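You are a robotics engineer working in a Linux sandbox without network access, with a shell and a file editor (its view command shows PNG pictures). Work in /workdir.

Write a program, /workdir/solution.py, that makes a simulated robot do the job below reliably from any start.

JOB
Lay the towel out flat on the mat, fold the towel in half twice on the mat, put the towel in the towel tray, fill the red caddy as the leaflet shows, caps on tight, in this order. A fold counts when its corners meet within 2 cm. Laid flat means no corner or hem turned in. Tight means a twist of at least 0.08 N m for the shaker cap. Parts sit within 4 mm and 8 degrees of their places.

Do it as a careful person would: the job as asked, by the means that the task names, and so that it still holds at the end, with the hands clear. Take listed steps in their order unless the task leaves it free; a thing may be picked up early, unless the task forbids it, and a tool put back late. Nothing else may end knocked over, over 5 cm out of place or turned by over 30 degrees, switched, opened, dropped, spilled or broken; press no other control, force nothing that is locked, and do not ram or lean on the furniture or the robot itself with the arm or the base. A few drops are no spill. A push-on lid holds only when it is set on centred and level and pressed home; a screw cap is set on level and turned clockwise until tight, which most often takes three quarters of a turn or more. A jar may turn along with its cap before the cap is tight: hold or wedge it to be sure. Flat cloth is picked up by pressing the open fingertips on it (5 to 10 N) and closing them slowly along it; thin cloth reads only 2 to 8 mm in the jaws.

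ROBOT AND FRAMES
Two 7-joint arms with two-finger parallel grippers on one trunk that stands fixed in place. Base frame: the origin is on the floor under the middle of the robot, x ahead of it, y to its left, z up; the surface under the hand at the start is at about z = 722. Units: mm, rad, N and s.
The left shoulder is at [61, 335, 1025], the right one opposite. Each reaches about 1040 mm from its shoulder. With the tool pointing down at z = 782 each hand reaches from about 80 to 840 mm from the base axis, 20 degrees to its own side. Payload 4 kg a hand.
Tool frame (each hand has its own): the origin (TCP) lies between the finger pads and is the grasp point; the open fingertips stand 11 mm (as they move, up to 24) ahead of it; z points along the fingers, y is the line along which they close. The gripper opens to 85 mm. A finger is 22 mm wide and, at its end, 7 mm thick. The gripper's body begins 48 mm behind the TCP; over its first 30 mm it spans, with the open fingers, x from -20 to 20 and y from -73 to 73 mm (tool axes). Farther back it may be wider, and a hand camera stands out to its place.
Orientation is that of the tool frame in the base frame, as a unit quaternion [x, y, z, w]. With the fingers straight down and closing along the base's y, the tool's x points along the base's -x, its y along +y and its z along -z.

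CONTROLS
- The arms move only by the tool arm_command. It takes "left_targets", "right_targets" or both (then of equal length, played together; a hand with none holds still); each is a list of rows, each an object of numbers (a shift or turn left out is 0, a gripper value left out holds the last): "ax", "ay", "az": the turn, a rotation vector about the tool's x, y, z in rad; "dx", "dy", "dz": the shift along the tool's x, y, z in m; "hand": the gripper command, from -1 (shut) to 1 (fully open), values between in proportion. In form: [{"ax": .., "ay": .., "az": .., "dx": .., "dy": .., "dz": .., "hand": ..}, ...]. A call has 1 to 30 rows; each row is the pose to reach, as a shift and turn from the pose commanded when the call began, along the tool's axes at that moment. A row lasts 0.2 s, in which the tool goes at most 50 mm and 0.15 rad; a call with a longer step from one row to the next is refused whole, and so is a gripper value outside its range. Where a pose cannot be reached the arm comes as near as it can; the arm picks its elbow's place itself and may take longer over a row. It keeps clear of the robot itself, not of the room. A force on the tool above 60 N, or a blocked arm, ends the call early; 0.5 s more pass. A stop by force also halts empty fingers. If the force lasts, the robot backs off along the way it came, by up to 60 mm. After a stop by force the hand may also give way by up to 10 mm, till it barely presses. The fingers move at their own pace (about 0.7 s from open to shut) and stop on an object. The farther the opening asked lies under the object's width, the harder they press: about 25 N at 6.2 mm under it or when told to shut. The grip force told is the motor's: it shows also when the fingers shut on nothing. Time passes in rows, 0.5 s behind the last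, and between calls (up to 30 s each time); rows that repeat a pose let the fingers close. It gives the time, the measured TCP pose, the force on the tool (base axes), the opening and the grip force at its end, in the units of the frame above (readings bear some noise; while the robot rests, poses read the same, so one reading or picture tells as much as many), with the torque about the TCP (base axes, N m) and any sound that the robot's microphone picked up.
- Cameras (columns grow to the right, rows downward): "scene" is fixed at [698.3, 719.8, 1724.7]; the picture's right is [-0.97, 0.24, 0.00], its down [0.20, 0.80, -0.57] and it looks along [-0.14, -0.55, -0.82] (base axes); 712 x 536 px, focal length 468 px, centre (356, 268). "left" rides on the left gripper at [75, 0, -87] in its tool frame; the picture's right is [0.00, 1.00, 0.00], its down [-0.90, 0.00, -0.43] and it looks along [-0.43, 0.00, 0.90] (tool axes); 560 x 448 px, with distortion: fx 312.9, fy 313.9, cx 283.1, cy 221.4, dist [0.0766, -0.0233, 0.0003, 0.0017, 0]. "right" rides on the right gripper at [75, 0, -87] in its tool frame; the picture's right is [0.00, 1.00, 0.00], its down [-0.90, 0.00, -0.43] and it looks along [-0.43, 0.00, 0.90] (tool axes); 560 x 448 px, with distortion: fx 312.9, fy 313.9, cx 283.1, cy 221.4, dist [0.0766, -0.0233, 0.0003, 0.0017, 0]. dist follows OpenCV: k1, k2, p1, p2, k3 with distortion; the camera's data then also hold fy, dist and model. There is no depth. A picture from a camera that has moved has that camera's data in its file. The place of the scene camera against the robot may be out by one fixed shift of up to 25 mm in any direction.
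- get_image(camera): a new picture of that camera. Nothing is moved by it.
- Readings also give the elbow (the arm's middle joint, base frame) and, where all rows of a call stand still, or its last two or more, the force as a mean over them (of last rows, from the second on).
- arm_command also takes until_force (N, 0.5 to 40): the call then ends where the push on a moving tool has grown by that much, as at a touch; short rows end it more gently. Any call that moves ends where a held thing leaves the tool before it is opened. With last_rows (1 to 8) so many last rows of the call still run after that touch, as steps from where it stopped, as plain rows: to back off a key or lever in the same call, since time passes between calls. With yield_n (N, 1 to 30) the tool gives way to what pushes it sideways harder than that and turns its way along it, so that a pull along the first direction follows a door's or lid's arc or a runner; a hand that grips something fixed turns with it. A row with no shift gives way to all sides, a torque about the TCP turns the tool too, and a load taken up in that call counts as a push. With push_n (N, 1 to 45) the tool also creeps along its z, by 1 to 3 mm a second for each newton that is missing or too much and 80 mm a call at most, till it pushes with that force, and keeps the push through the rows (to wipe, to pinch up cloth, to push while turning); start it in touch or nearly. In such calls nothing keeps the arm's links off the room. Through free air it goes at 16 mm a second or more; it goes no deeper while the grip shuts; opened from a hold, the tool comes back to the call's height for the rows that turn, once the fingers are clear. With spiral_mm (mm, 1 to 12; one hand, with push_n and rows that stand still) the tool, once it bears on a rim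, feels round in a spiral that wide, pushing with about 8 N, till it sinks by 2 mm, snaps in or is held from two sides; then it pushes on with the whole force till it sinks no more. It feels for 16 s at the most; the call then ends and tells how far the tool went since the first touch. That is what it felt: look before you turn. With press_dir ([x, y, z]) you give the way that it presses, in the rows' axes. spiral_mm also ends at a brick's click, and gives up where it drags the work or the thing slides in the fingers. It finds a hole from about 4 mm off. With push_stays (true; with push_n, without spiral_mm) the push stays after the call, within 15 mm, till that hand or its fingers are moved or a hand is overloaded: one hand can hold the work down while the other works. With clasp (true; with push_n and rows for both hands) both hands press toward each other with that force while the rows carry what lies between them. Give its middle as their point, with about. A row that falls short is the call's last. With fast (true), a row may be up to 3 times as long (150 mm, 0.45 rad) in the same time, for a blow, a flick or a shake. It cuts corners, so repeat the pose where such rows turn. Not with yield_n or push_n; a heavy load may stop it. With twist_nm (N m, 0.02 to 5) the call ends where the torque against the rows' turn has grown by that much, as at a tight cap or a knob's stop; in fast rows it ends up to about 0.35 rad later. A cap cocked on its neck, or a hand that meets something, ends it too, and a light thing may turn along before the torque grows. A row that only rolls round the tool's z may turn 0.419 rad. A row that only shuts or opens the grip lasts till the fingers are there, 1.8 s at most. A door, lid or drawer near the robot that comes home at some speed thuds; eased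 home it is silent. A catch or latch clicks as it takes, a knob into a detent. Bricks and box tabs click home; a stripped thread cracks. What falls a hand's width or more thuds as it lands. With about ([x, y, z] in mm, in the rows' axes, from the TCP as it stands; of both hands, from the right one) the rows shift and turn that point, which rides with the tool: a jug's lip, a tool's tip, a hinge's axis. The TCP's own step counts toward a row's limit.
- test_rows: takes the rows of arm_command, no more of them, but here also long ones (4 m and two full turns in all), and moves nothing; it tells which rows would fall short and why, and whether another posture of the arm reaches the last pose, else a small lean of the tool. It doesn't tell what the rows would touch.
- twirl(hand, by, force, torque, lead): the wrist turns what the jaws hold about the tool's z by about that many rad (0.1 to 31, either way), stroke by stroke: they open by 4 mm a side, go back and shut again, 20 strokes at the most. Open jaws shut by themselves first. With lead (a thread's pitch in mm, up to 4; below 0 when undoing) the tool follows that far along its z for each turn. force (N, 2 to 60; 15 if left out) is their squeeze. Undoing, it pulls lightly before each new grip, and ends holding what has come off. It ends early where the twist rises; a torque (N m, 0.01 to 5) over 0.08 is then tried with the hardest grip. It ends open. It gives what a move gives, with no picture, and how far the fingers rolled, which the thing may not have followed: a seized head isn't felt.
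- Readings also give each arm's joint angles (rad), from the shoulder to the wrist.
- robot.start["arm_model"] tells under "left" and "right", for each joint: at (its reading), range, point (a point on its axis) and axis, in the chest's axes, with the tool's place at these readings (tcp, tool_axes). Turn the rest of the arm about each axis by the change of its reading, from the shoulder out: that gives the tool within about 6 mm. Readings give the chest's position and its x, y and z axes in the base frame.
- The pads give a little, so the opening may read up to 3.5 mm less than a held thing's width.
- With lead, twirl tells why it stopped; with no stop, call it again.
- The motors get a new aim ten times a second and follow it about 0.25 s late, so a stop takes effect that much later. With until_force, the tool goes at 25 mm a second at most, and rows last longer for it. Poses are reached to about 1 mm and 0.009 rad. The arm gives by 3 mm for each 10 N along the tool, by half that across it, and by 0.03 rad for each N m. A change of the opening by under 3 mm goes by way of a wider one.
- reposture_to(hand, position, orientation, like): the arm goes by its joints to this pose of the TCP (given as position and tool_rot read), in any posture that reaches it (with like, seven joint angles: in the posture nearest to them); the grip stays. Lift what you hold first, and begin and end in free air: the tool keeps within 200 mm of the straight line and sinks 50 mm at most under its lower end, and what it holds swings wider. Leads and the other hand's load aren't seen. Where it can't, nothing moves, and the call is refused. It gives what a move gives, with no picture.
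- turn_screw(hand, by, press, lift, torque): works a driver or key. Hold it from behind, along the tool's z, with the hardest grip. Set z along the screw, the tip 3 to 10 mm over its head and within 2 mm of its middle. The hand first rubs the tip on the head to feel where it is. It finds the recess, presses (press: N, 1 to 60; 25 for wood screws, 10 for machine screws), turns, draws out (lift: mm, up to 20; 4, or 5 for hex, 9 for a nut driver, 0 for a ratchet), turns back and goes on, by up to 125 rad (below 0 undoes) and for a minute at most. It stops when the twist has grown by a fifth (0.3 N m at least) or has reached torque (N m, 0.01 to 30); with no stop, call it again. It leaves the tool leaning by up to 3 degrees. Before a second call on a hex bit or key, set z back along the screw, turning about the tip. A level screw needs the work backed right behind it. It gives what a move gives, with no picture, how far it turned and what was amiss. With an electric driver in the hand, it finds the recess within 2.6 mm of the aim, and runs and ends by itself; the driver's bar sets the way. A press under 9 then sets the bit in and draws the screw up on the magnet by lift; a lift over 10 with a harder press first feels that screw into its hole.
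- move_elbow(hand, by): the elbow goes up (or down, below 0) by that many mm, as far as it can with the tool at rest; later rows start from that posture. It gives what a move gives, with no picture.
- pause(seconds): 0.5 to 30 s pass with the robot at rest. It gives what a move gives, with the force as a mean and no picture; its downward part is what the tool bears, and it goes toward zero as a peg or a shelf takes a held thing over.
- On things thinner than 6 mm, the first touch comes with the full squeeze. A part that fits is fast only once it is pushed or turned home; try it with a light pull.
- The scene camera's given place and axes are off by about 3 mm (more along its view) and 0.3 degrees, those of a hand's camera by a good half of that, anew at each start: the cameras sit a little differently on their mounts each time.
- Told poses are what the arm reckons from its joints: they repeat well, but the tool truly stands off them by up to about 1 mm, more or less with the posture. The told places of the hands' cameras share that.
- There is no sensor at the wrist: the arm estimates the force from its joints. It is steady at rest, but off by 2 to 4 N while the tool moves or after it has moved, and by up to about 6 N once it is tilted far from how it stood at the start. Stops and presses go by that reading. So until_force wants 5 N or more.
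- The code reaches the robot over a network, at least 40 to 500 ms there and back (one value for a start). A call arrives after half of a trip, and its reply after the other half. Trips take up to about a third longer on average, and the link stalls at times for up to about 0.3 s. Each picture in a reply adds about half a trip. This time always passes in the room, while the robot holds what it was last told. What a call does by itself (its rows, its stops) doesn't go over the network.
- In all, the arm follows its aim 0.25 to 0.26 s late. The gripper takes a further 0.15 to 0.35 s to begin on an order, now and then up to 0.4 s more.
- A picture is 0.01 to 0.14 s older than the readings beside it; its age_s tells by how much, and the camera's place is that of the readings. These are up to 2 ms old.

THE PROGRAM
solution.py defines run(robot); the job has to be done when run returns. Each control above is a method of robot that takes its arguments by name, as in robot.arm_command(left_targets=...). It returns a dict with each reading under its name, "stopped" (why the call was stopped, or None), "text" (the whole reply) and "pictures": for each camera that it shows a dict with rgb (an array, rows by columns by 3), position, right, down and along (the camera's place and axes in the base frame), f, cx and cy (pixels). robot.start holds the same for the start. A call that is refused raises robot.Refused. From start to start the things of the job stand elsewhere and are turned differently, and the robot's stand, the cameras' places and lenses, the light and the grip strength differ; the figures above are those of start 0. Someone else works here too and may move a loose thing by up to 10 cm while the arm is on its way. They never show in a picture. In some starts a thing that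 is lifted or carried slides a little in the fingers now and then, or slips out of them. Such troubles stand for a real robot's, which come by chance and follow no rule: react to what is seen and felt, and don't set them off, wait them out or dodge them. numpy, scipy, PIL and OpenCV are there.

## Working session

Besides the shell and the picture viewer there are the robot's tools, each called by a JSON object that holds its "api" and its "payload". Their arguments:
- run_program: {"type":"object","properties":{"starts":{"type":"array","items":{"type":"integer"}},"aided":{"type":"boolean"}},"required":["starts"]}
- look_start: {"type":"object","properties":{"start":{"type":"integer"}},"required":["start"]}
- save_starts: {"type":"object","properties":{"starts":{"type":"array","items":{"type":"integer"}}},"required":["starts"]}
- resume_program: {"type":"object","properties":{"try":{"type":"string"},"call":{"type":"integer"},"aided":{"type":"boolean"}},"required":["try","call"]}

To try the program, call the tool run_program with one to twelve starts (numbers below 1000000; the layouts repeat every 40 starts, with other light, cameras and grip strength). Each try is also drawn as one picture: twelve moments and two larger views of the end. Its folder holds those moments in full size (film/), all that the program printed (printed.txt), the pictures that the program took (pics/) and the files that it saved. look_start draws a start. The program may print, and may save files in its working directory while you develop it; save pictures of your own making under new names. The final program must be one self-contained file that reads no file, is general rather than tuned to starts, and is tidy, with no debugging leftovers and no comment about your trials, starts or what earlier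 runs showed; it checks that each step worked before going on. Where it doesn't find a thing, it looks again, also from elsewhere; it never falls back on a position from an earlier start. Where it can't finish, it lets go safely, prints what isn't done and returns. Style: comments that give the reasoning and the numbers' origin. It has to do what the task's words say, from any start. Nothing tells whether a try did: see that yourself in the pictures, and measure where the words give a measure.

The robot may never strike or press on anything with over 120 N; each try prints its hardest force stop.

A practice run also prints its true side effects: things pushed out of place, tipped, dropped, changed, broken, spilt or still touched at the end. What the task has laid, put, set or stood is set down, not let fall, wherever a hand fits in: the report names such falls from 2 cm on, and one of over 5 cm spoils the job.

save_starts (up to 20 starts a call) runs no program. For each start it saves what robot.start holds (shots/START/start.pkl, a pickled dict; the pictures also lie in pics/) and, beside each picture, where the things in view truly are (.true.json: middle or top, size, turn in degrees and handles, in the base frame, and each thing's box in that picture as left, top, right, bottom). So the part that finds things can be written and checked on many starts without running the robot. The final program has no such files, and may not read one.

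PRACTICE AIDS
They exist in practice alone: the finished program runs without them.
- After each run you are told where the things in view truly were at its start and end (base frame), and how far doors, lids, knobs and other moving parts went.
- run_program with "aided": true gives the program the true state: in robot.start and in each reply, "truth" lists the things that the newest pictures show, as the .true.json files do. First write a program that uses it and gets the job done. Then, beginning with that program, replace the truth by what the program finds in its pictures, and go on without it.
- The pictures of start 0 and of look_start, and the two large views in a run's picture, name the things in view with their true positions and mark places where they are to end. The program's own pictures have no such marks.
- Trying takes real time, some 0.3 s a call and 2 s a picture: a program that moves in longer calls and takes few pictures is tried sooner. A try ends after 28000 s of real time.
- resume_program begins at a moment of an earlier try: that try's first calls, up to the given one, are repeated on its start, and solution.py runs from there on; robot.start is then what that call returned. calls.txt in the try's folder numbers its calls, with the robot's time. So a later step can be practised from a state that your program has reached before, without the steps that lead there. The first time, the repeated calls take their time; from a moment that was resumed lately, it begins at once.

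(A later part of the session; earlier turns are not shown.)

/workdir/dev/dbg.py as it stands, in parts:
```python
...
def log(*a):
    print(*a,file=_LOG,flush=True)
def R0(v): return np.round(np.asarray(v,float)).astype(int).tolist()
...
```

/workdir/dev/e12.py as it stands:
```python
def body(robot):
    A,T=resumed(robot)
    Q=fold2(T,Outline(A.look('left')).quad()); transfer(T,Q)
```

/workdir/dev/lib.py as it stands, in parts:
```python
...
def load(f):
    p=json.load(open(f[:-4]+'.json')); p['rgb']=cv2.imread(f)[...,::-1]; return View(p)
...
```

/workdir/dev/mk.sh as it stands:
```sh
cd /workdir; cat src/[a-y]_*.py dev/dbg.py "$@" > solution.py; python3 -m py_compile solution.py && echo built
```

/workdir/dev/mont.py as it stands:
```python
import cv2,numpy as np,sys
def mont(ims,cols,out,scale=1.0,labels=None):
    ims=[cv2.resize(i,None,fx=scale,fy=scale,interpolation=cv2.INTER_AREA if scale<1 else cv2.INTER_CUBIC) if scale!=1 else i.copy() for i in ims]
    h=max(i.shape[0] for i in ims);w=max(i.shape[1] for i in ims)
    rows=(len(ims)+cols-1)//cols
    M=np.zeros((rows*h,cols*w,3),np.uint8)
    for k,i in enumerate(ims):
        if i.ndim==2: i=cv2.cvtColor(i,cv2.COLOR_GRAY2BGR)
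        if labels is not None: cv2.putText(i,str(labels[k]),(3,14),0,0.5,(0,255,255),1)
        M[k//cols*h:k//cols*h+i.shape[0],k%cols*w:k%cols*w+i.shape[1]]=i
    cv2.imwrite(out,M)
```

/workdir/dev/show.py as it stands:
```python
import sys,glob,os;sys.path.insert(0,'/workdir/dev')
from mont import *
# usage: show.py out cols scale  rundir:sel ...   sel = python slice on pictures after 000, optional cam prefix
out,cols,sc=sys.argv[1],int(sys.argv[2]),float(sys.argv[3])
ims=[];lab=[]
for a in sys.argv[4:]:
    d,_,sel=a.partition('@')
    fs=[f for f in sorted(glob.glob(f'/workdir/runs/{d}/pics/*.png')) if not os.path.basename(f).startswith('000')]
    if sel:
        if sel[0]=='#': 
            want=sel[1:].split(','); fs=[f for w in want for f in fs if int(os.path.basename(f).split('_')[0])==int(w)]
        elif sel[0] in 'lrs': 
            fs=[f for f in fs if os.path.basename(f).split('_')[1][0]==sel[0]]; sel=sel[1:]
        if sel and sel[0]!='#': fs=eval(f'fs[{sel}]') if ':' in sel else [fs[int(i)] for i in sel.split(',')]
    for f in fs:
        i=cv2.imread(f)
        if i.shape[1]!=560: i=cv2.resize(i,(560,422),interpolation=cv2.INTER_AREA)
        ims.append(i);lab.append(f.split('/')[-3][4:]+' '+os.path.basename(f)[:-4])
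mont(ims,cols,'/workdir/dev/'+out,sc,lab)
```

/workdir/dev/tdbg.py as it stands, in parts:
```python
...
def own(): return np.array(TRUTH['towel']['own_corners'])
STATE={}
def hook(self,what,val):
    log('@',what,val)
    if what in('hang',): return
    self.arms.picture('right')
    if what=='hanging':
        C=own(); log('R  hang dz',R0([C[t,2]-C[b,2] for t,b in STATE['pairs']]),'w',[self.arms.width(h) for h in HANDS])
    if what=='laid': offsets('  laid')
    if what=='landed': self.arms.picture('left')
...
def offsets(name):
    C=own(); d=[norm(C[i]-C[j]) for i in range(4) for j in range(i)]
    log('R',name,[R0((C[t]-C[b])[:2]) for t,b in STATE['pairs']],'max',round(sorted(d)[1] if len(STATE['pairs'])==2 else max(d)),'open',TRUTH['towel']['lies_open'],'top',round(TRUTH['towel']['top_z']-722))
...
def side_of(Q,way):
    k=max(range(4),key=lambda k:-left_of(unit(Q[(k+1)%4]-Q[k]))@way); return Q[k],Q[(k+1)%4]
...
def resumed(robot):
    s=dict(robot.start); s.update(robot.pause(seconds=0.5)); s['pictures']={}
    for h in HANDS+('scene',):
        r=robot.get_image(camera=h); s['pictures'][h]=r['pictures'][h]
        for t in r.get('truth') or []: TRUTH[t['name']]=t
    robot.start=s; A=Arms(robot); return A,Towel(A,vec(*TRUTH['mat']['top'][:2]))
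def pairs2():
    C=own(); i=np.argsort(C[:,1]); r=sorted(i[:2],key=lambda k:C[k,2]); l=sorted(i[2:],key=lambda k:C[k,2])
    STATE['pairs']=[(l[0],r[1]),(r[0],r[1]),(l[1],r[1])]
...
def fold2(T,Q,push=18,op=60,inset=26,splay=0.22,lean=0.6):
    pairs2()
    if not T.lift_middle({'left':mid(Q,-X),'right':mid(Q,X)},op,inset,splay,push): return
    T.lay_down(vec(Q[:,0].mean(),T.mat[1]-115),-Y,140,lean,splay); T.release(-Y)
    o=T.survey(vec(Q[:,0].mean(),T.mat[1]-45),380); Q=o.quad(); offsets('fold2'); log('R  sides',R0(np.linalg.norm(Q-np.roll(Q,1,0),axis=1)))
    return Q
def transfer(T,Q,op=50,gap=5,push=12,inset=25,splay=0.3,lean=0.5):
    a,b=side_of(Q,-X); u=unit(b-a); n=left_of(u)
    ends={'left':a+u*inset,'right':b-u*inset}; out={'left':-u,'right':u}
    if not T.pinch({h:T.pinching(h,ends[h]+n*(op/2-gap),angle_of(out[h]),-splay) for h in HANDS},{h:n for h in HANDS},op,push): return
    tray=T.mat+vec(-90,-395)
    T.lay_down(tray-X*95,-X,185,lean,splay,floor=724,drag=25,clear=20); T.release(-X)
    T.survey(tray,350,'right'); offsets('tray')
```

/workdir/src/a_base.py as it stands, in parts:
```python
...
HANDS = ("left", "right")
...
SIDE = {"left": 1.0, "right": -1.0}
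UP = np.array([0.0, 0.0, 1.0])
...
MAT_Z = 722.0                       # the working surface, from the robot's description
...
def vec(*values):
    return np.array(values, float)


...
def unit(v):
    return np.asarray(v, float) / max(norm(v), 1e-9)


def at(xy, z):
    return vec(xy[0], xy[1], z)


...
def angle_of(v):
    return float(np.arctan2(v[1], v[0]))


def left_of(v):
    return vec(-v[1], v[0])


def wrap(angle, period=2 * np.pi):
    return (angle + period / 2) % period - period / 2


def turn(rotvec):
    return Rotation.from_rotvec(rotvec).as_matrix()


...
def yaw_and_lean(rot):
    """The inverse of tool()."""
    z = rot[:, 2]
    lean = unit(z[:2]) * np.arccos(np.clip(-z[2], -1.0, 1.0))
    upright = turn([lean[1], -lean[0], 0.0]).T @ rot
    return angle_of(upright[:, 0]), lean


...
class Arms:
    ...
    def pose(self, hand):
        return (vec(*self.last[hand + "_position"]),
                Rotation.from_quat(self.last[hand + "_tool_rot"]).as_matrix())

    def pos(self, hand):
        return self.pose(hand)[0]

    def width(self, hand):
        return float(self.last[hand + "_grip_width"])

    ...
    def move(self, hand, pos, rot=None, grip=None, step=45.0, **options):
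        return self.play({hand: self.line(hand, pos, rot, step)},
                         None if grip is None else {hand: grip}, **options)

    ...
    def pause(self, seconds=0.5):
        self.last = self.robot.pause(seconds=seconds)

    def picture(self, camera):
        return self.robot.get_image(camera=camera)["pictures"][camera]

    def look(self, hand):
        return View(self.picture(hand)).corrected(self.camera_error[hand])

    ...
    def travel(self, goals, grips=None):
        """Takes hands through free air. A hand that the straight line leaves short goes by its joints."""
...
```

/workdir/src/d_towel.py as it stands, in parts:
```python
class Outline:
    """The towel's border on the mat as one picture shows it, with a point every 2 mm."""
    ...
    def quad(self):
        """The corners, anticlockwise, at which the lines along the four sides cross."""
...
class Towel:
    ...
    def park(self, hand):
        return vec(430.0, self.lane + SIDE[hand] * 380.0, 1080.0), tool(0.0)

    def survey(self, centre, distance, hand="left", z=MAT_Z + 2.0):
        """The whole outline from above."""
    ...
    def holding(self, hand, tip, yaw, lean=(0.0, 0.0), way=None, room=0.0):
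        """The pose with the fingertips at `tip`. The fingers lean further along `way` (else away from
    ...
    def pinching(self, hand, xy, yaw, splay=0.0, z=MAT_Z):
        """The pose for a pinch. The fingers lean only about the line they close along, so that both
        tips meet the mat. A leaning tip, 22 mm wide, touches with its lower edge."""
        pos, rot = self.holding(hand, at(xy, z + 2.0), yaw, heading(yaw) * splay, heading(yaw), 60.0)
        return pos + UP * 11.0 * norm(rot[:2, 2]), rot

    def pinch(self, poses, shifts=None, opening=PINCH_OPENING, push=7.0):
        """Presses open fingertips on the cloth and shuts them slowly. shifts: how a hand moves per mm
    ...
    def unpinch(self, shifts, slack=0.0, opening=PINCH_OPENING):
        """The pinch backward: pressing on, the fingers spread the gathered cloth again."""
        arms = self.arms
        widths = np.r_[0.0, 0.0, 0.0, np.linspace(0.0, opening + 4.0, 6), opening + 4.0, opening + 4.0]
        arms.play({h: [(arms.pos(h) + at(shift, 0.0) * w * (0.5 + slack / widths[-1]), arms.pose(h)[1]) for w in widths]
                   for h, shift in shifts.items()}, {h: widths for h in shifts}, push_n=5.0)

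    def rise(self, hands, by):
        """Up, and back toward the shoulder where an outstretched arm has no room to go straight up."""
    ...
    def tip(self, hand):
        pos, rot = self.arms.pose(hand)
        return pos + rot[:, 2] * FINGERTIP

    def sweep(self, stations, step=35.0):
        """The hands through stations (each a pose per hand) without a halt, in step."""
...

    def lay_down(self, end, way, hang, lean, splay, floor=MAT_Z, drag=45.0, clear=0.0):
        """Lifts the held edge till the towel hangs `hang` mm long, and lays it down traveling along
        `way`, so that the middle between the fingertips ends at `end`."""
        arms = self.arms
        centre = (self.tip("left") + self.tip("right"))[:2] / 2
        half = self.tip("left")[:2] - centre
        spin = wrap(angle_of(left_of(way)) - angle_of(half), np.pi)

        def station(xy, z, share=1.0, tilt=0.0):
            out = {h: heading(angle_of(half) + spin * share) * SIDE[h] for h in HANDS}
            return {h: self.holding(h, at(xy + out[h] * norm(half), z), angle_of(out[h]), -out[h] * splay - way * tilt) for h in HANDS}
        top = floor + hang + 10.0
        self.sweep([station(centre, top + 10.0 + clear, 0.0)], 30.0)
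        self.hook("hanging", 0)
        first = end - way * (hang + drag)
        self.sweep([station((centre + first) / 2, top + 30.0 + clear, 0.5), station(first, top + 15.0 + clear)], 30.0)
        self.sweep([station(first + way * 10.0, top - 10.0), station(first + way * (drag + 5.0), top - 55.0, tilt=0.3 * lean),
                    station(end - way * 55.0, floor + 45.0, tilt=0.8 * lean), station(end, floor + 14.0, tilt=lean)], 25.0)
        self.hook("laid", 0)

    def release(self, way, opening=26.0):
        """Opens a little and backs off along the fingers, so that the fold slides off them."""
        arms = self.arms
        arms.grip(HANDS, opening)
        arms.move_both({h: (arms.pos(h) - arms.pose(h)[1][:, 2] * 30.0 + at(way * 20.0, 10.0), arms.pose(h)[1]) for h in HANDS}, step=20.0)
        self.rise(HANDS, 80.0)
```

View /workdir/start0/pics/000_scene.png

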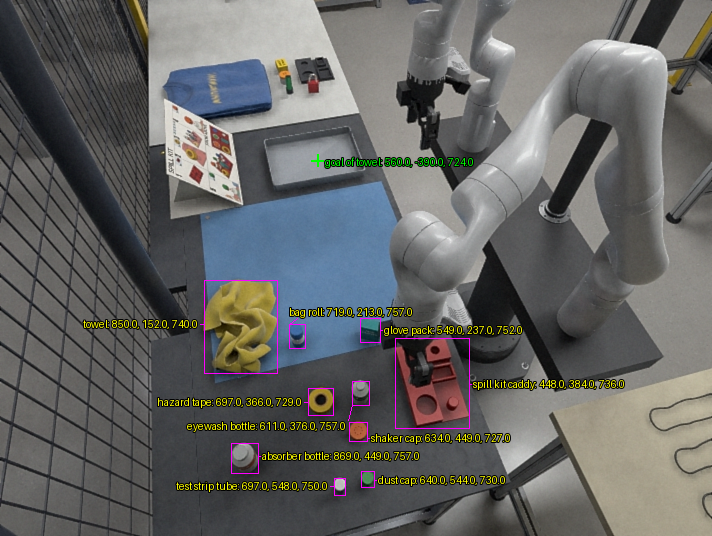

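```bash
cd /workdir && ls runs/024_start0 runs/024_start0/pics runs/024_start0/film; cat runs/024_start0/log.txt | cut -c1-220; sed -n 135,260p runs/024_start0/calls.txt | cut -c1-100; cat shots/0/pics/*scene*.true.json | head -c 3500
```

```text
runs/024_start0:
calls.txt
film
film.png
log.txt
pics
printed.txt
solution.py

runs/024_start0/film:
00_326s.png
01_329s.png
02_329s.png
03_347s.png
04_347s.png
05_375s.png
06_375s.png
07_397s.png
08_397s.png
09_424s.png
10_424s.png
11_425s.png

runs/024_start0/pics:
178_left.json
178_left.png
180_left.json
180_left.png
181_right.json
181_right.png
182_scene.json
182_scene.png
183_left.json
183_left.png
189_right.json
189_right.png
193_right.json
193_right.png
200_left.json
200_left.png
206_right.json
206_right.png
210_right.json
210_right.png
219_right.json
219_right.png
  pic 1 left T [[627,62,723],[628,-232,723],[631,-231,727],[630,59,727]] 0.52 734.0
> lift_middle {'left': [435.0, -85.5], 'right': [632.6, -85.2]} 60 26 0.22 18
  [334|9] n13 l [444,-85,803]>[443,-85,803] w60.4 F[1,0,0] r [624,-85,803]>[622,-83,805] w60.4 F[-1,-1,2]  
  [335|10] n2 l [456,-85,760]>[457,-84,760] w60.4 F[0,-2,1] r [612,-85,760]>[611,-84,760] w60.4 F[-1,-1,2]  
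  [336|13] n3 l [456,-85,750]>[455,-86,750] w60.4 F[1,0,1] r [612,-85,750]>[612,-86,749] w60.4 F[-3,0,2]  
  [342|45] n10 l [456,-85,750]>[461,-91,749] w3.6 F[0,-3,17] r [612,-85,749]>[613,-85,749] w10.4 F[0,-3,18] {'push_n': 18} 
< lift_middle True
  [344|59] n6 l [462,-91,905]>[461,-88,892] w3.6 F[0,1,0] r [613,-85,905]>[611,-83,893] w4.4 F[-4,0,-1]  
@ hanging 0
  pic 2 right T [[629,-81,752],[623,-99,750],[632,-106,753],[630,-60,757]] 0.09 896.0
R  hang dz [-1, -3, 4] w [3.6, 4.4]
  [347|74] n6 l [458,75,910]>[458,75,911] w3.6 F[0,0,1] r [607,73,911]>[606,72,911] w4.4 F[-2,-2,-1]  
  [351|97] n13 l [458,-123,755]>[459,-124,755] w3.6 F[0,-1,0] r [609,-123,755]>[610,-124,755] w4.4 F[-2,2,1]  
@ laid 0
  pic 3 right T [[627,5,728],[628,3,723],[633,-7,723],[630,4,730]] 0.23 759.0
R   laid [[-6, 12], [-5, 10], [-3, 11]] max 14 open 0.23 top 37
  [353|111] n1 l [459,-124,755]>[459,-124,756] w25.6 F[0,1,0] r [610,-124,755]>[610,-124,755] w26.4 F[-2,2,1]  
  [354|116] n3 l [453,-161,790]>[454,-154,784] w25.6 F[0,1,1] r [616,-161,789]>[616,-161,790] w26.4 F[-1,1,-1]  ['left hand out of reach, : row 3 (row 3: joint 4 at its end (1 is at the shoulder); short by 9.0 mm and 0.0
  [356|117] n2 l [435,-131,864]>[435,-131,864] w25.6 F[-1,-1,0] r [616,-161,870]>[617,-161,870] w26.4 F[1,-1,0]  
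  [360|122] n16 l [534,17,1005]>[534,18,1006] w85.1 F[2,0,-1] r [430,-468,1080]>[431,-467,1081] w85.1 F[-1,-1,0]  
  reposture right [431, -467, 1081] [-1.216, 0.698, -1.651, 1.492, -2.442, -1.681, 2.775] > [-0.298, 0.199, 0.077, 1.525, -0.016, 1.417, 0.37] True
  pic 4 left T [[627,6,728],[628,4,723],[633,-6,723],[630,5,730]] 0.26 742.0
R fold2 [[-6, 12], [-5, 10], [-3, 11]] max 14 open 0.26 top 20
R  sides [201, 150, 200, 149]
  [381|145] n24 l [451,12,803]>[451,11,803] w50.4 F[1,0,-1] r [456,-134,803]>[455,-134,803] w50.0 F[0,-2,-1]  
  [384|150] n2 l [452,-5,760]>[452,-4,760] w50.4 F[0,0,0] r [456,-118,760]>[457,-118,761] w50.0 F[-2,0,-1]  
  [385|155] n3 l [452,-5,750]>[452,-5,751] w50.4 F[-1,-1,0] r [456,-118,750]>[456,-118,750] w50.4 F[0,0,3]  
  [389|179] n10 l [477,-4,751]>[478,-9,752] w7.6 F[-2,0,17] r [481,-117,750]>[482,-114,751] w6.5 F[-4,-1,19] {'push_n': 12} 
  [392|195] n8 l [478,-9,972]>[480,-10,962] w4.0 F[1,-1,-1] r [482,-114,972]>[482,-114,963] w4.0 F[-1,-2,1]  
@ hanging 0
  pic 5 right T [[496,6,785],[489,-15,769],[485,-29,760],[497,2,787]] 0.06 974.0
R  hang dz [25, 9, 27] w [4.0, 4.0]
  [397|225] n14 l [668,-330,972]>[668,-330,969] w4.0 F[0,-3,1] r [675,-442,977]>[677,-441,978] w4.0 F[-1,2,-1]  
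  [401|252] n15 l [453,-337,757]>[454,-335,757] w4.0 F[-1,-1,1] r [454,-442,758]>[453,-443,760] w3.6 F[1,3,1]  
@ laid 0
  pic 6 right T [[614,-315,725],[630,-344,725],[631,-362,725],[618,-328,728]] 0.24 768.0
R   laid [[-17, 47], [-1, 18], [-13, 34]] max 50 open 0.24 top 46
  [404|266] n1 l [454,-335,757]>[454,-335,757] w26.0 F[0,0,1] r [453,-443,760]>[454,-443,758] w25.6 F[-2,3,0]  
  [405|271] n3 l [419,-326,791]>[420,-326,792] w26.0 F[-1,0,0] r [420,-452,793]>[419,-452,793] w25.6 F[0,0,-1]  
  [408|274] n2 l [405,-300,872]>[405,-299,872] w26.0 F[-1,0,1] r [419,-452,873]>[419,-452,873] w25.6 F[1,2,1]  
  [411|277] n37 r [503,-391,974]>[442,-436,900] w85.1 F[-2,-1,1] l [430,292,1080]>[411,-155,921] w84.7 F[0,-1,2]  ["left hand out of reach, : row 10 (row 10: the arm would meet the robot's body; short by 17.0 mm and 0.12
  [413|279] n10 r [503,-391,974]>[502,-390,975] w85.1 F[-1,1,0]  
  [414|280] n28 l [430,292,1080]>[411,-155,921] w84.7 F[-1,0,1]  ["left hand out of reach, : row 1 (row 1: the arm would meet the robot's body; short by 17.0 mm and 0.122 rad)"]
  reposture left [430, 292, 1080] [1.688, 0.742, 1.063, 1.698, -0.826, 0.67, -3.061] > [0.159, 0.147, 0.077, 1.588, -0.016, 1.407, -0.086] True
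  pic 7 right T [[612,-315,725],[628,-344,725],[629,-361,725],[615,-329,728]] 0.27 751.0
R tray [[-17, 46], [-1, 17], [-14, 32]] max 49 open 0.27 top 29
135 319.9 s reposture_to
136 321.9 s arm_command
137 322.3 s get_image
138 323.9 s arm_command
139 324.2 s get_image
140 326.0 s arm_command
141 326.4 s get_image
142 327.9 s pause
143 328.2 s get_image
144 328.8 s get_image
145 329.3 s get_image
146 329.9 s get_image
147 333.6 s arm_command
148 334.9 s arm_command
149 336.3 s arm_command
150 342.2 s arm_command
151 344.3 s arm_command
152 344.6 s get_image
153 347.0 s arm_command
154 350.8 s arm_command
155 351.1 s get_image
156 352.9 s arm_command
157 354.5 s arm_command
158 356.2 s arm_command
159 360.4 s arm_command
160 375.2 s reposture_to
161 375.6 s get_image
162 381.4 s arm_command
163 383.6 s arm_command
164 385.0 s arm_command
165 389.2 s arm_command
166 391.9 s arm_command
167 392.2 s get_image
168 397.1 s arm_command
169 401.0 s arm_command
170 401.4 s get_image
171 404.0 s arm_command
172 405.4 s arm_command
173 407.7 s arm_command
174 410.6 s arm_command
175 413.4 s arm_command
176 414.5 s arm_command
177 424.1 s reposture_to
178 424.6 s get_image
{"time_s": 0.0, "things": [{"name": "towel", "centre": [850.0, 152.0, 740.0], "corners": [[914.0, 237.0, 735.0], [821.0, 263.0, 723.0], [760.0, 34.0, 733.0], [880.0, 15.0, 735.0]], "top_z": 782.0, "own_corners": [[795.0, 213.0, 723.0], [898.0, 227.0, 723.0], [889.0, 139.0, 754.0], [771.0, 48.0, 723.0]], "lies_open": 0.3, "box": [204, 280, 277, 373]}, {"name": "mat", "top": [650.0, 5.0, 722.0], "size": [520.0, 540.0], "yaw": -90.0}, {"name": "tray", "top": [560.0, -390.0, 724.0], "size": [204.0, 274.0], "yaw": -90.0}, {"name": "spill kit caddy", "centre": [448.0, 384.0, 736.0], "size": [180.0, 120.0, 32.0], "yaw":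 -92.0, "tilt": 0, "foot_top_z": [720.0, 752.0], "box": [395, 338, 469, 428]}, {"name": "absorber bottle", "centre": [869.0, 449.0, 757.0], "size": [44.0, 44.0, 75.0], "yaw": 42.0, "tilt": 0, "foot_top_z": [720.0, 795.0], "box": [231, 443, 258, 473]}, {"name": "eyewash bottle", "centre": [611.0, 376.0, 757.0], "size": [36.0, 36.0, 75.0], "yaw": 120.0, "tilt": 0, "foot_top_z": [720.0, 795.0], "box": [352, 381, 369, 405]}, {"name": "bag roll", "centre": [719.0, 213.0, 757.0], "size": [30.0, 30.0, 70.0], "yaw": 67.0, "tilt": 0, "foot_top_z": [722.0, 792.0], "box": [289, 324, 305, 348]}, {"name": "test strip tube", "centre": [697.0, 548.0, 750.0], "size": [22.0, 22.0, 60.0], "yaw": -3.0, "tilt": 0, "foot_top_z": [720.0, 780.0], "box": [334, 478, 345, 495]}, {"name": "hazard tape", "centre": [697.0, 366.0, 729.0], "size": [54.0, 51.0, 19.0], "yaw": 6.0, "tilt": 0, "foot_top_z": [720.0, 739.0], "box": [308, 388, 333, 415]}, {"name": "glove pack", "centre": [549.0, 237.0, 752.0], "size": [25.0, 45.0, 60.0], "yaw": -119.0, "tilt": 0, "foot_top_z": [722.0, 782.0], "box": [360, 318, 380, 342]}, {"name": "shaker cap", "centre": [634.0, 449.0, 727.0], "size": [37.0, 37.0, 15.0], "yaw": -110.0, "tilt": 0, "foot_top_z": [720.0, 735.0], "box": [349, 422, 367, 441]}, {"name": "dust cap", "centre": [640.0, 544.0, 730.0], "size": [27.0, 27.0, 20.0], "yaw": 150.0, "tilt": 0, "foot_top_z": [720.0, 740.0], "box": [361, 471, 374, 487]}]}
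```

```bash
cd /workdir && python3 - <<'E'
import re
s=open('src/d_towel.py').read()
old=s[s.index("    def lay_down("):s.index("    def release(")]
new='''    def lay_down(self, end, way, hang, lean, floor=MAT_Z, drag=45.0, clear=0.0):
        """Lifts the held edge till the towel hangs `hang` mm long, and lays it down traveling along
        `way`, so that the middle between the fingertips ends at `end`."""
        arms = self.arms
        centre = (self.tip("left") + self.tip("right"))[:2] / 2
        half = self.tip("left")[:2] - centre
        spin = wrap(angle_of(left_of(way)) - angle_of(half), np.pi)
        grasps = {h: yaw_and_lean(arms.pose(h)[1]) for h in HANDS}

        def station(xy, z, share=1.0, tilt=0.0):
            spun = turn(UP * spin * share)[:2, :2]
            return {h: self.holding(h, at(xy + spun @ half * SIDE[h], z), yaw + spin * share, spun @ splay - way * tilt)
                    for h, (yaw, splay) in grasps.items()}
        top = floor + hang + 10.0
        self.sweep([station(centre, top + 10.0 + clear, 0.0)], 30.0)
        self.hook("hanging", 0)
        first = end - way * (hang + drag)
        self.sweep([station((centre + first) / 2, top + 30.0 + clear, 0.5), station(first, top + 15.0 + clear)], 30.0)
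        self.sweep([station(first + way * 10.0, top - 10.0), station(first + way * (drag + 5.0), top - 55.0, tilt=0.3 * lean),
                    station(end - way * 55.0, floor + 45.0, tilt=0.8 * lean), station(end, floor + 14.0, tilt=lean)], 25.0)
        self.hook("laid", 0)

'''
open('src/d_towel.py','w').write(s.replace(old,new))
s=open('dev/tdbg.py').read()
s=s.replace("-Y,140,lean,splay)","-Y,140,lean)")
s=s[:s.index("def transfer(")]+'''def transfer(T,Q,op=76,depth=24,push=8,splay=0.3,lean=0.0):
    A=T.arms
    a,b=side_of(Q,X); u=unit(b-a); n=left_of(u)
    diag={'right':unit(u+n),'left':unit(n-u)}; c={'right':a,'left':b}
    if not T.pinch({h:T.pinching(h,c[h]+diag[h]*depth,angle_of(-diag[h]),-splay) for h in HANDS},None,op,push): return
    A.picture('left'); A.picture('right')
    tray=T.mat+vec(-90,-395)
    T.lay_down(tray+X*95,X,185,lean,floor=724,drag=25,clear=20); A.picture('scene'); T.release(X,40)
    T.survey(tray,350,'right'); offsets('tray')
'''
open('dev/tdbg.py','w').write(s)
open('dev/e12.py','w').write('''def body(robot):
    A,T=resumed(robot); pairs2(); STATE['pairs']=[(0,1),(2,1),(3,1)]
    transfer(T,Outline(A.look('left')).quad())
''')
E
bash dev/mk.sh dev/tdbg.py dev/e12.py
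python3 - <<'E'
import json,glob
L=[]
for i in range(40):
    t=json.load(open(glob.glob(f'/workdir/shots/{i}/pics/*scene*.true.json')[0]))['things']
    m=[x for x in t if x['name']=='mat'][0]['top']; tr=[x for x in t if x['name']=='tray']
    L.append((i,int(m[0]),int(m[1]),[int(tr[0]['top'][0]-m[0]),int(tr[0]['top'][1]-m[1]),tr[0]['yaw']] if tr else None))
print(L)
E
```

```text
built
[(0, 650, 5, [-90, -395, -90.0]), (1, 650, 5, [-90, -395, -90.0]), (2, 600, 5, [-90, -395, -90.0]), (3, 600, 55, [-90, -395, -90.0]), (4, 550, 55, [-90, -395, -90.0]), (5, 500, 5, [-90, -395, -90.0]), (6, 600, 5, [-90, -395, -90.0]), (7, 600, 5, [-90, -395, -90.0]), (8, 600, 5, [-90, -395, -90.0]), (9, 600, 5, [-90, -395, -90.0]), (10, 600, 5, [-90, -395, -90.0]), (11, 650, 5, [-90, -395, -90.0]), (12, 650, 5, [-90, -395, -90.0]), (13, 500, 5, [-90, -395, -90.0]), (14, 600, 105, [-90, -395, -90.0]), (15, 550, 5, [-90, -395, -90.0]), (16, 600, 5, [-90, -395, -90.0]), (17, 550, 5, [-90, -395, -90.0]), (18, 600, 5, [-90, -395, -90.0]), (19, 600, 5, [-90, -395, -90.0]), (20, 600, 5, [-90, -395, -90.0]), (21, 600, 5, [-90, -395, -90.0]), (22, 600, 5, [-90, -395, -90.0]), (23, 600, 5, [-90, -395, -90.0]), (24, 600, 5, [-90, -395, -90.0]), (25, 500, 5, [-90, -395, -90.0]), (26, 550, 55, [-90, -395, -90.0]), (27, 600, 55, [-90, -395, -90.0]), (28, 600, 5, [-90, -395, -90.0]), (29, 600, 5, [-90, -395, -90.0]), (30, 600, 55, [-90, -395, -90.0]), (31, 650, 55, [-90, -395, -90.0]), (32, 650, 105, [-90, -395, -90.0]), (33, 600, 5, [-90, -395, -90.0]), (34, 500, 5, [-90, -395, -90.0]), (35, 500, 55, [-90, -395, -90.0]), (36, 600, 5, [-90, -395, -90.0]), (37, 600, 5, [-90, -395, -90.0]), (38, 500, 55, [-90, -395, -90.0]), (39, 600, 5, [-90, -395, -90.0])]
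```

{"api": "resume_program", "payload": {"try": "024_start0", "call": 161, "aided": true}}

```text
start 0: the program ran to its end; ended at 423 s after 24 calls; force stops 0; side effects: none; picture: runs/025_start0/film.png
truly, at the start (base frame, mm): towel middle [850.0, 152.0, 740.0], its own corners [[795.0, 213.0, 723.0], [898.0, 227.0, 723.0], [889.0, 139.0, 754.0], [771.0, 48.0, 723.0]], 30% lying open; mat top [650.0, 5.0, 722.0], turned -90.0 degrees; tray top [560.0, -390.0, 724.0], turned -90.0 degrees; spill kit caddy middle [448.0, 384.0, 736.0], turned -92.0 degrees; absorber bottle middle [869.0, 449.0, 757.0], turned 42.0 degrees; eyewash bottle middle [611.0, 376.0, 757.0], turned 120.0 degrees; bag roll middle [719.0, 213.0, 757.0], turned 67.0 degrees; test strip tube middle [697.0, 548.0, 750.0], turned -3.0 degrees; hazard tape middle [697.0, 366.0, 729.0], turned 6.0 degrees; glove pack middle [549.0, 237.0, 752.0], turned -119.0 degrees; shaker cap middle [634.0, 449.0, 727.0], turned -110.0 degrees; dust cap middle [640.0, 544.0, 730.0], turned 150.0 degrees
truly, at the end (base frame, mm): towel middle [572.0, -415.0, 736.0], its own corners [[680.0, -327.0, 731.0], [595.0, -410.0, 727.0], [602.0, -425.0, 725.0], [682.0, -333.0, 740.0]], 27% lying open; mat top [650.0, 5.0, 722.0], turned -90.0 degrees; tray top [560.0, -390.0, 724.0], turned -90.0 degrees; spill kit caddy middle [448.0, 384.0, 736.0], turned -92.0 degrees; absorber bottle middle [869.0, 449.0, 757.0], turned 42.0 degrees; eyewash bottle middle [611.0, 376.0, 757.0], turned 120.0 degrees; bag roll middle [719.0, 213.0, 757.0], turned 67.0 degrees; test strip tube middle [697.0, 548.0, 750.0], turned -3.0 degrees; hazard tape middle [697.0, 366.0, 729.0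], turned 6.0 degrees; glove pack middle [549.0, 237.0, 752.0], turned -119.0 degrees; shaker cap middle [634.0, 449.0, 727.0], turned -110.0 degrees; dust cap middle [640.0, 544.0, 730.0], turned 150.0 degrees; towel tray middle [560.0, -390.0, 735.0], turned -90.0 degrees
```

```bash
cd /workdir && cut -c1-200 runs/025_start0/log.txt; python3 dev/show.py a.png 3 0.9 025_start0@-7:
```

```text
  pic 1 left T [[627,6,728],[628,4,723],[633,-6,723],[630,5,730]] 0.26 742.0
  [384|109] n18 l [631,8,803]>[631,7,802] w76.4 F[1,-1,-1] r [636,-140,803]>[634,-138,805] w76.0 F[-1,0,1]  
  [387|111] n2 l [620,-4,760]>[620,-4,761] w76.4 F[1,0,-1] r [624,-129,760]>[624,-129,758] w76.0 F[0,0,3]  
  [388|112] n3 l [620,-4,750]>[620,-4,750] w76.4 F[2,0,0] r [624,-129,750]>[624,-129,751] w76.0 F[-1,-2,0]  
  [398|140] n10 l [620,-4,750]>[619,-6,748] w5.5 F[-1,2,8] r [624,-129,751]>[623,-127,748] w3.2 F[-1,-1,9] {'push_n': 8} 
  pic 2 left T [[628,0,729],[627,1,725],[623,-1,722],[622,-1,747]] 0.22 760.0
  pic 3 right T [[628,0,729],[627,1,725],[623,-1,722],[622,-1,747]] 0.22 760.0
  [402|155] n8 l [619,-6,972]>[619,-6,966] w2.9 F[1,0,-2] r [623,-127,972]>[622,-127,966] w3.2 F[-1,1,0]  
@ hanging 0
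  pic 4 right T [[627,1,946],[629,-101,828],[628,-122,812],[623,-2,965]] 0.1 972.0
R  hang dz [118, -16, 137] w [2.9, 3.2]
  [406|170] n14 l [448,-326,976]>[446,-325,975] w3.2 F[1,0,-1] r [450,-450,977]>[450,-450,976] w3.2 F[0,1,1]  
  [409|184] n14 l [652,-321,757]>[652,-321,758] w2.9 F[0,-2,-1] r [660,-450,761]>[660,-450,760] w3.2 F[-1,1,2]  
@ laid 0
  pic 5 right T [[666,-321,741],[595,-409,726],[602,-424,725],[650,-322,759]] 0.25 766.0
R   laid [[71, 88], [7, -15], [55, 87]] max 122 open 0.25 top 44
  pic 6 scene T [[666,-321,741],[595,-410,726],[602,-424,725],[649,-322,759]] 0.25 766.0
  [412|196] n1 l [652,-321,758]>[652,-320,759] w40.1 F[1,-1,0] r [660,-450,760]>[659,-451,761] w40.5 F[1,1,1]  
  [414|199] n3 l [667,-303,793]>[667,-303,793] w40.1 F[0,0,0] r [685,-457,800]>[686,-457,800] w40.5 F[0,0,1]  
  [416|200] n2 l [657,-292,873]>[656,-292,871] w40.1 F[0,-1,0] r [686,-457,880]>[686,-458,880] w40.5 F[0,-1,1]  
  [420|202] n15 r [503,-391,974]>[503,-392,974] w84.7 F[0,-1,1] l [430,292,1080]>[430,293,1081] w85.1 F[2,-1,0]  
  pic 7 right T [[680,-327,731],[595,-410,727],[602,-425,725],[682,-333,740]] 0.27 764.0
  [422|204] n2 r [512,-402,1044]>[512,-402,1044] w84.7 F[-2,-1,2] l [430,292,1080]>[430,293,1080] w85.1 F[0,2,0]  
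  pic 8 right T [[680,-327,731],[595,-410,727],[602,-425,725],[682,-333,740]] 0.27 764.0
R tray [[85, 83], [7, -15], [87, 77]] max 125 open 0.27 top 42
```

View /workdir/dev/a.png

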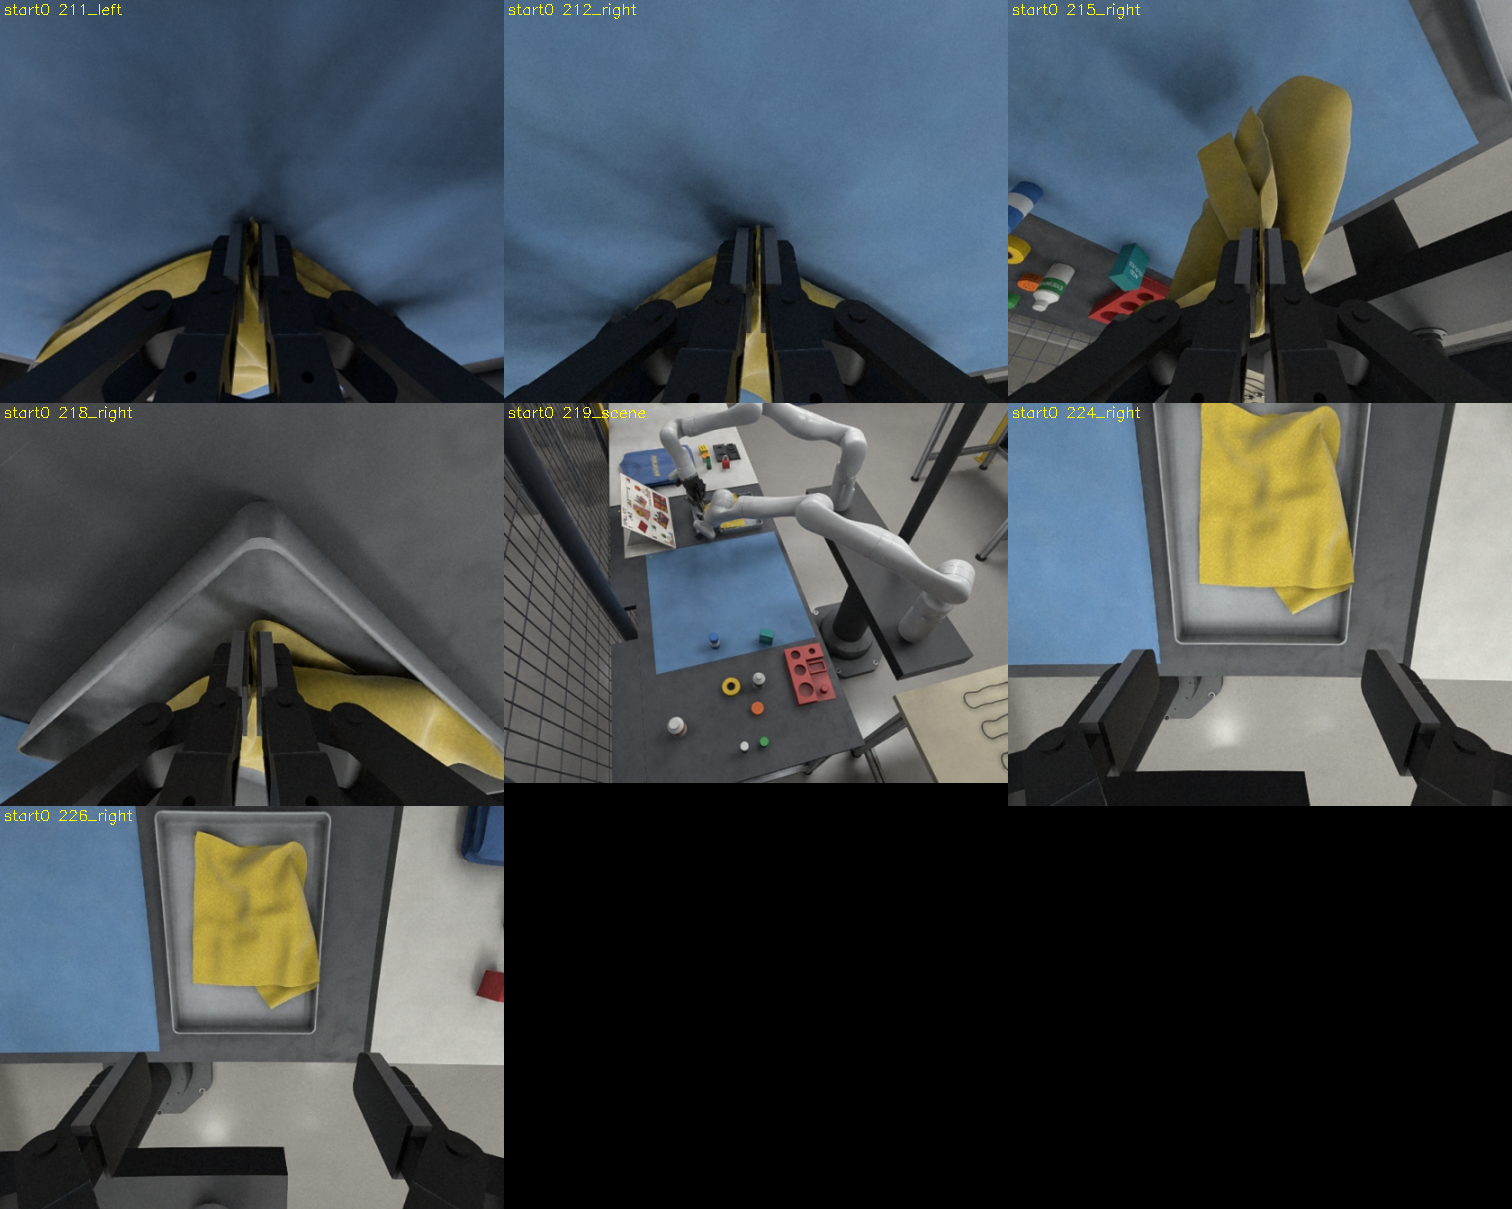

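```bash
cd /workdir && cat > dev/e12.py <<'E'
def body(robot):
    A,T=resumed(robot); pairs2(); STATE['pairs']=[(0,1),(2,1),(3,1)]
    Q=Outline(A.look('left')).quad(); c=Q.mean(0)
    A.travel({'right':T.park('right')})
    for push,op,d in ((8,60,(-45,30)),(16,60,(45,-30)),(30,60,(45,30)),(8,80,(-45,-30))):
        T.pinch({'left':T.pinching('left',c+d,np.pi/2*-1+0.0)},None,op,push); w0=A.width('left'); z=A.pos('left')[2]
        A.move('left',A.pos('left')+UP*45,step=15); A.pause(); A.picture('left'); A.picture('scene')
        log('R',push,op,'w',w0,A.width('left'),'z',z)
        A.move('left',A.pos('left')-UP*43,step=15); T.unpinch({'left':vec(0,0)},0,op); T.rise(['left'],100); A.picture('left'); offsets('after')
E
bash dev/mk.sh dev/tdbg.py dev/e12.py
```

```text
built
```

{"api": "resume_program", "payload": {"try": "024_start0", "call": 161, "aided": true}}

```text
start 0: the program ran to its end; ended at 466 s after 54 calls; force stops 0; side effects: none; picture: runs/026_start0/film.png
truly, at the start (base frame, mm): towel middle [850.0, 152.0, 740.0], its own corners [[795.0, 213.0, 723.0], [898.0, 227.0, 723.0], [889.0, 139.0, 754.0], [771.0, 48.0, 723.0]], 30% lying open; mat top [650.0, 5.0, 722.0], turned -90.0 degrees; tray top [560.0, -390.0, 724.0], turned -90.0 degrees; spill kit caddy middle [448.0, 384.0, 736.0], turned -92.0 degrees; absorber bottle middle [869.0, 449.0, 757.0], turned 42.0 degrees; eyewash bottle middle [611.0, 376.0, 757.0], turned 120.0 degrees; bag roll middle [719.0, 213.0, 757.0], turned 67.0 degrees; test strip tube middle [697.0, 548.0, 750.0], turned -3.0 degrees; hazard tape middle [697.0, 366.0, 729.0], turned 6.0 degrees; glove pack middle [549.0, 237.0, 752.0], turned -119.0 degrees; shaker cap middle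 [634.0, 449.0, 727.0], turned -110.0 degrees; dust cap middle [640.0, 544.0, 730.0], turned 150.0 degrees
truly, at the end (base frame, mm): towel middle [557.0, -55.0, 729.0], its own corners [[651.0, 3.0, 726.0], [663.0, -24.0, 723.0], [680.0, -39.0, 723.0], [653.0, -13.0, 732.0]], 26% lying open; mat top [650.0, 5.0, 722.0], turned -90.0 degrees; tray top [560.0, -390.0, 724.0], turned -90.0 degrees; spill kit caddy middle [448.0, 384.0, 736.0], turned -92.0 degrees; absorber bottle middle [869.0, 449.0, 757.0], turned 42.0 degrees; eyewash bottle middle [611.0, 376.0, 757.0], turned 120.0 degrees; bag roll middle [719.0, 213.0, 757.0], turned 67.0 degrees; test strip tube middle [697.0, 548.0, 750.0], turned -3.0 degrees; hazard tape middle [697.0, 366.0, 729.0], turned 6.0 degrees; glove pack middle [549.0, 237.0, 752.0], turned -119.0 degrees; shaker cap middle [634.0, 449.0, 727.0], turned -110.0 degrees; dust cap middle [640.0, 544.0, 730.0], turned 150.0 degrees; towel tray middle [560.0, -390.0, 735.0], turned -90.0 degrees; lockout padlock middle [490.0, -743.0, 755.0], turned -8.0 degrees
```

```bash
cd /workdir && grep -E '^R|pic|push_n' runs/026_start0/log.txt | cut -c1-160; python3 dev/show.py a.png 4 0.7 026_start0@l-8:
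```

```text
  pic 1 left T [[627,6,728],[628,4,723],[633,-6,723],[630,5,730]] 0.26 742.0
  [390|25] n10 l [489,-34,748]>[490,-36,750] w6.8 F[0,-2,7] {'push_n': 8} 
  pic 2 left T [[589,23,727],[602,18,723],[608,10,723],[585,22,729]] 0.21 799.0
  pic 3 scene T [[589,23,727],[602,18,723],[608,10,723],[585,22,729]] 0.21 799.0
R 8 60 w 6.8 6.5 z 749.9
  [399|55] n11 l [490,-36,750]>[489,-34,744] w64.4 F[0,0,4] {'push_n': 5.0} 
  pic 4 left T [[631,4,728],[641,-4,724],[641,-12,723],[631,-1,731]] 0.25 746.0
R after [[-10, 8], [0, -8], [-10, 3]] max 20 open 0.25 top 24
  [410|78] n10 l [579,-94,747]>[586,-98,750] w6.5 F[3,1,16] {'push_n': 16} 
  pic 5 left T [[642,-25,723],[645,-42,725],[650,-33,723],[639,-35,728]] 0.21 779.0
  pic 6 scene T [[642,-25,723],[645,-42,725],[650,-33,723],[639,-35,728]] 0.21 779.0
R 16 60 w 6.5 4.8 z 750.0
  [420|109] n11 l [583,-97,750]>[581,-95,744] w64.4 F[0,1,3] {'push_n': 5.0} 
  pic 7 left T [[648,1,723],[656,-24,725],[659,-22,723],[641,-2,729]] 0.24 758.0
R after [[-8, 25], [3, 2], [-15, 22]] max 28 open 0.24 top 36
  [432|134] n10 l [579,-34,748]>[586,-40,750] w10.4 F[-2,2,30] {'push_n': 30} 
  pic 8 left T [[625,0,732],[637,-22,724],[659,-33,723],[624,-16,738]] 0.22 776.0
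  pic 9 scene T [[625,0,732],[637,-22,724],[659,-33,723],[624,-16,738]] 0.22 776.0
R 30 60 w 10.4 4.4 z 749.5
  [442|165] n11 l [584,-38,749]>[581,-35,743] w64.8 F[0,0,4] {'push_n': 5.0} 
  pic 10 left T [[658,-7,725],[666,-36,724],[682,-55,723],[661,-23,730]] 0.25 763.0
R after [[-8, 29], [16, -19], [-5, 13]] max 54 open 0.25 top 41
  [454|184] n10 l [489,-94,749]>[491,-96,749] w4.8 F[1,0,9] {'push_n': 8} 
  pic 11 left T [[630,-17,726],[639,-46,723],[654,-63,723],[630,-33,732]] 0.22 794.0
  pic 12 scene T [[630,-17,726],[639,-46,723],[654,-63,723],[630,-33,732]] 0.22 794.0
R 8 80 w 4.8 4.8 z 749.2
  [464|212] n11 l [490,-96,749]>[489,-95,736] w84.7 F[0,0,1] {'push_n': 5.0} 
  pic 13 left T [[651,3,726],[663,-24,723],[680,-39,723],[653,-13,732]] 0.26 753.0
R after [[-12, 27], [17, -15], [-10, 11]] max 51 open 0.26 top 31
```

View /workdir/dev/a.png

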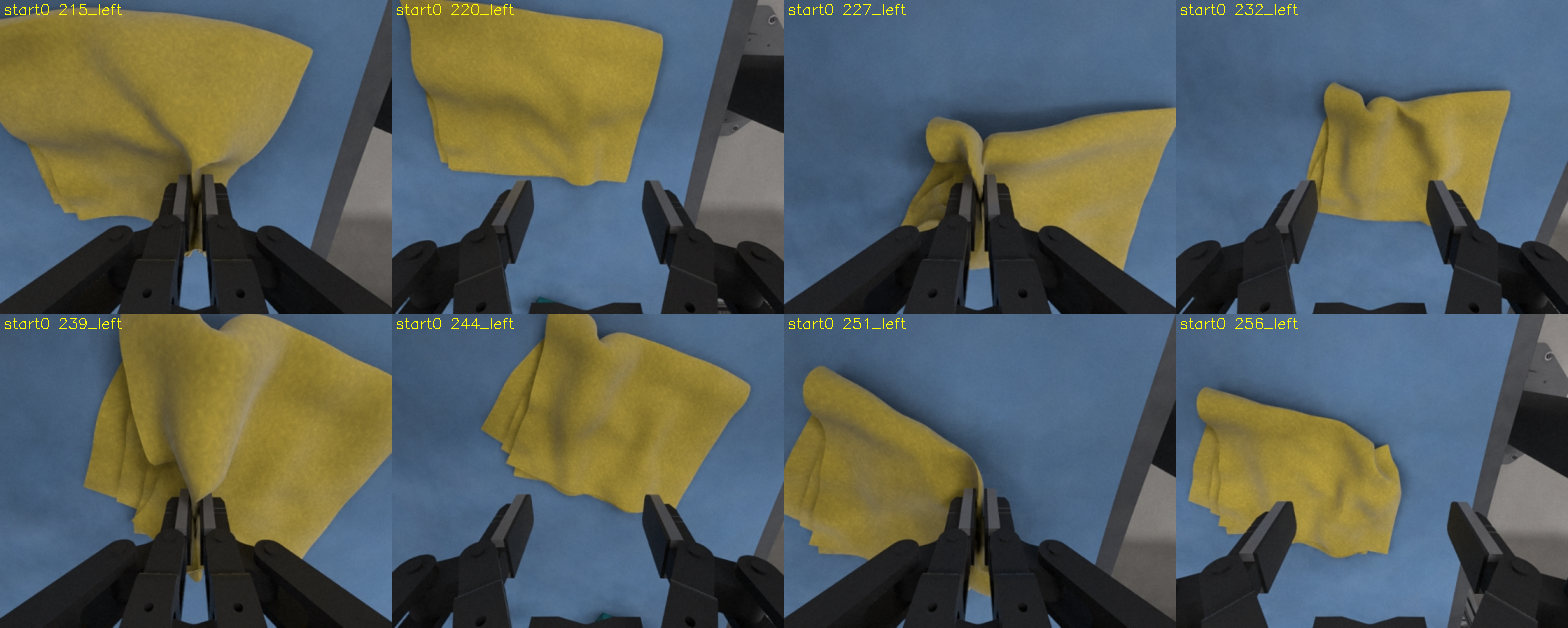

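```bash
cd /workdir && cat > dev/e12.py <<'E'
def body(robot):
    A,T=resumed(robot); pairs2(); STATE['pairs']=[(0,1),(2,1),(3,1)]
    Q=Outline(A.look('left')).quad(); a,b=side_of(Q,X); u=unit(b-a); n=left_of(u); d=unit(n-u)
    k=int(open('/workdir/dev/counter.txt').read()); open('/workdir/dev/counter.txt','w').write(str(k+1))
    xy,yaw,op,push=[(b+d*28,angle_of(-d),84,8),(b+d*36,angle_of(-d),60,8),(b+n*16-u*44,angle_of(-n),60,8),(b+n*40-u*22,angle_of(u),60,8)][k]
    T.pinch({'left':T.pinching('left',xy,yaw)},None,op,push); w0=A.width('left'); z=A.pos('left')[2]; A.picture('left'); c0=own()
    A.move('left',A.pos('left')+vec(-40,-40,170),step=25); A.pause(); A.picture('left')
    log('R',k,'w',w0,A.width('left'),'z',z,R0(c0[:,2]),R0(own()-T.tip('left')))
E
echo 0 > dev/counter.txt; bash dev/mk.sh dev/tdbg.py dev/e12.py
```

```text
built
```

{"api": "resume_program", "payload": {"try": "024_start0", "call": 161, "aided": true}}

```text
start 0: the program ran to its end; ended at 402 s after 13 calls; force stops 0; side effects: sk cloth is still touched; picture: runs/027_start0/film.png
truly, at the start (base frame, mm): towel middle [850.0, 152.0, 740.0], its own corners [[795.0, 213.0, 723.0], [898.0, 227.0, 723.0], [889.0, 139.0, 754.0], [771.0, 48.0, 723.0]], 30% lying open; mat top [650.0, 5.0, 722.0], turned -90.0 degrees; tray top [560.0, -390.0, 724.0], turned -90.0 degrees; spill kit caddy middle [448.0, 384.0, 736.0], turned -92.0 degrees; absorber bottle middle [869.0, 449.0, 757.0], turned 42.0 degrees; eyewash bottle middle [611.0, 376.0, 757.0], turned 120.0 degrees; bag roll middle [719.0, 213.0, 757.0], turned 67.0 degrees; test strip tube middle [697.0, 548.0, 750.0], turned -3.0 degrees; hazard tape middle [697.0, 366.0, 729.0], turned 6.0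 degrees; glove pack middle [549.0, 237.0, 752.0], turned -119.0 degrees; shaker cap middle [634.0, 449.0, 727.0], turned -110.0 degrees; dust cap middle [640.0, 544.0, 730.0], turned 150.0 degrees
truly, at the end (base frame, mm): towel middle [540.0, -87.0, 835.0], its own corners [[588.0, -42.0, 920.0], [588.0, -42.0, 899.0], [581.0, -40.0, 888.0], [581.0, -42.0, 928.0]], 11% lying open; mat top [650.0, 5.0, 722.0], turned -90.0 degrees; tray top [560.0, -390.0, 724.0], turned -90.0 degrees; spill kit caddy middle [448.0, 384.0, 736.0], turned -92.0 degrees; absorber bottle middle [869.0, 449.0, 757.0], turned 42.0 degrees; eyewash bottle middle [611.0, 376.0, 757.0], turned 120.0 degrees; bag roll middle [719.0, 213.0, 757.0], turned 67.0 degrees; test strip tube middle [697.0, 548.0, 750.0], turned -3.0 degrees; hazard tape middle [697.0, 366.0, 729.0], turned 6.0 degrees; glove pack middle [549.0, 237.0, 752.0], turned -119.0 degrees; shaker cap middle [634.0, 449.0, 727.0], turned -110.0 degrees; dust cap middle [640.0, 544.0, 730.0], turned 150.0 degrees; towel tray middle [560.0, -390.0, 735.0], turned -90.0 degrees; lockout padlock middle [490.0, -743.0, 755.0], turned -8.0 degrees
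```

```bash
cd /workdir && grep -E '^R' runs/027_start0/log.txt | cut -c1-260; cat dev/counter.txt
```

```text
R 0 w 6.5 6.1 z 747.3 [756, 735, 724, 764] [[16, 10, 32], [16, 10, 11], [9, 12, 0], [9, 10, 40]]
1
```

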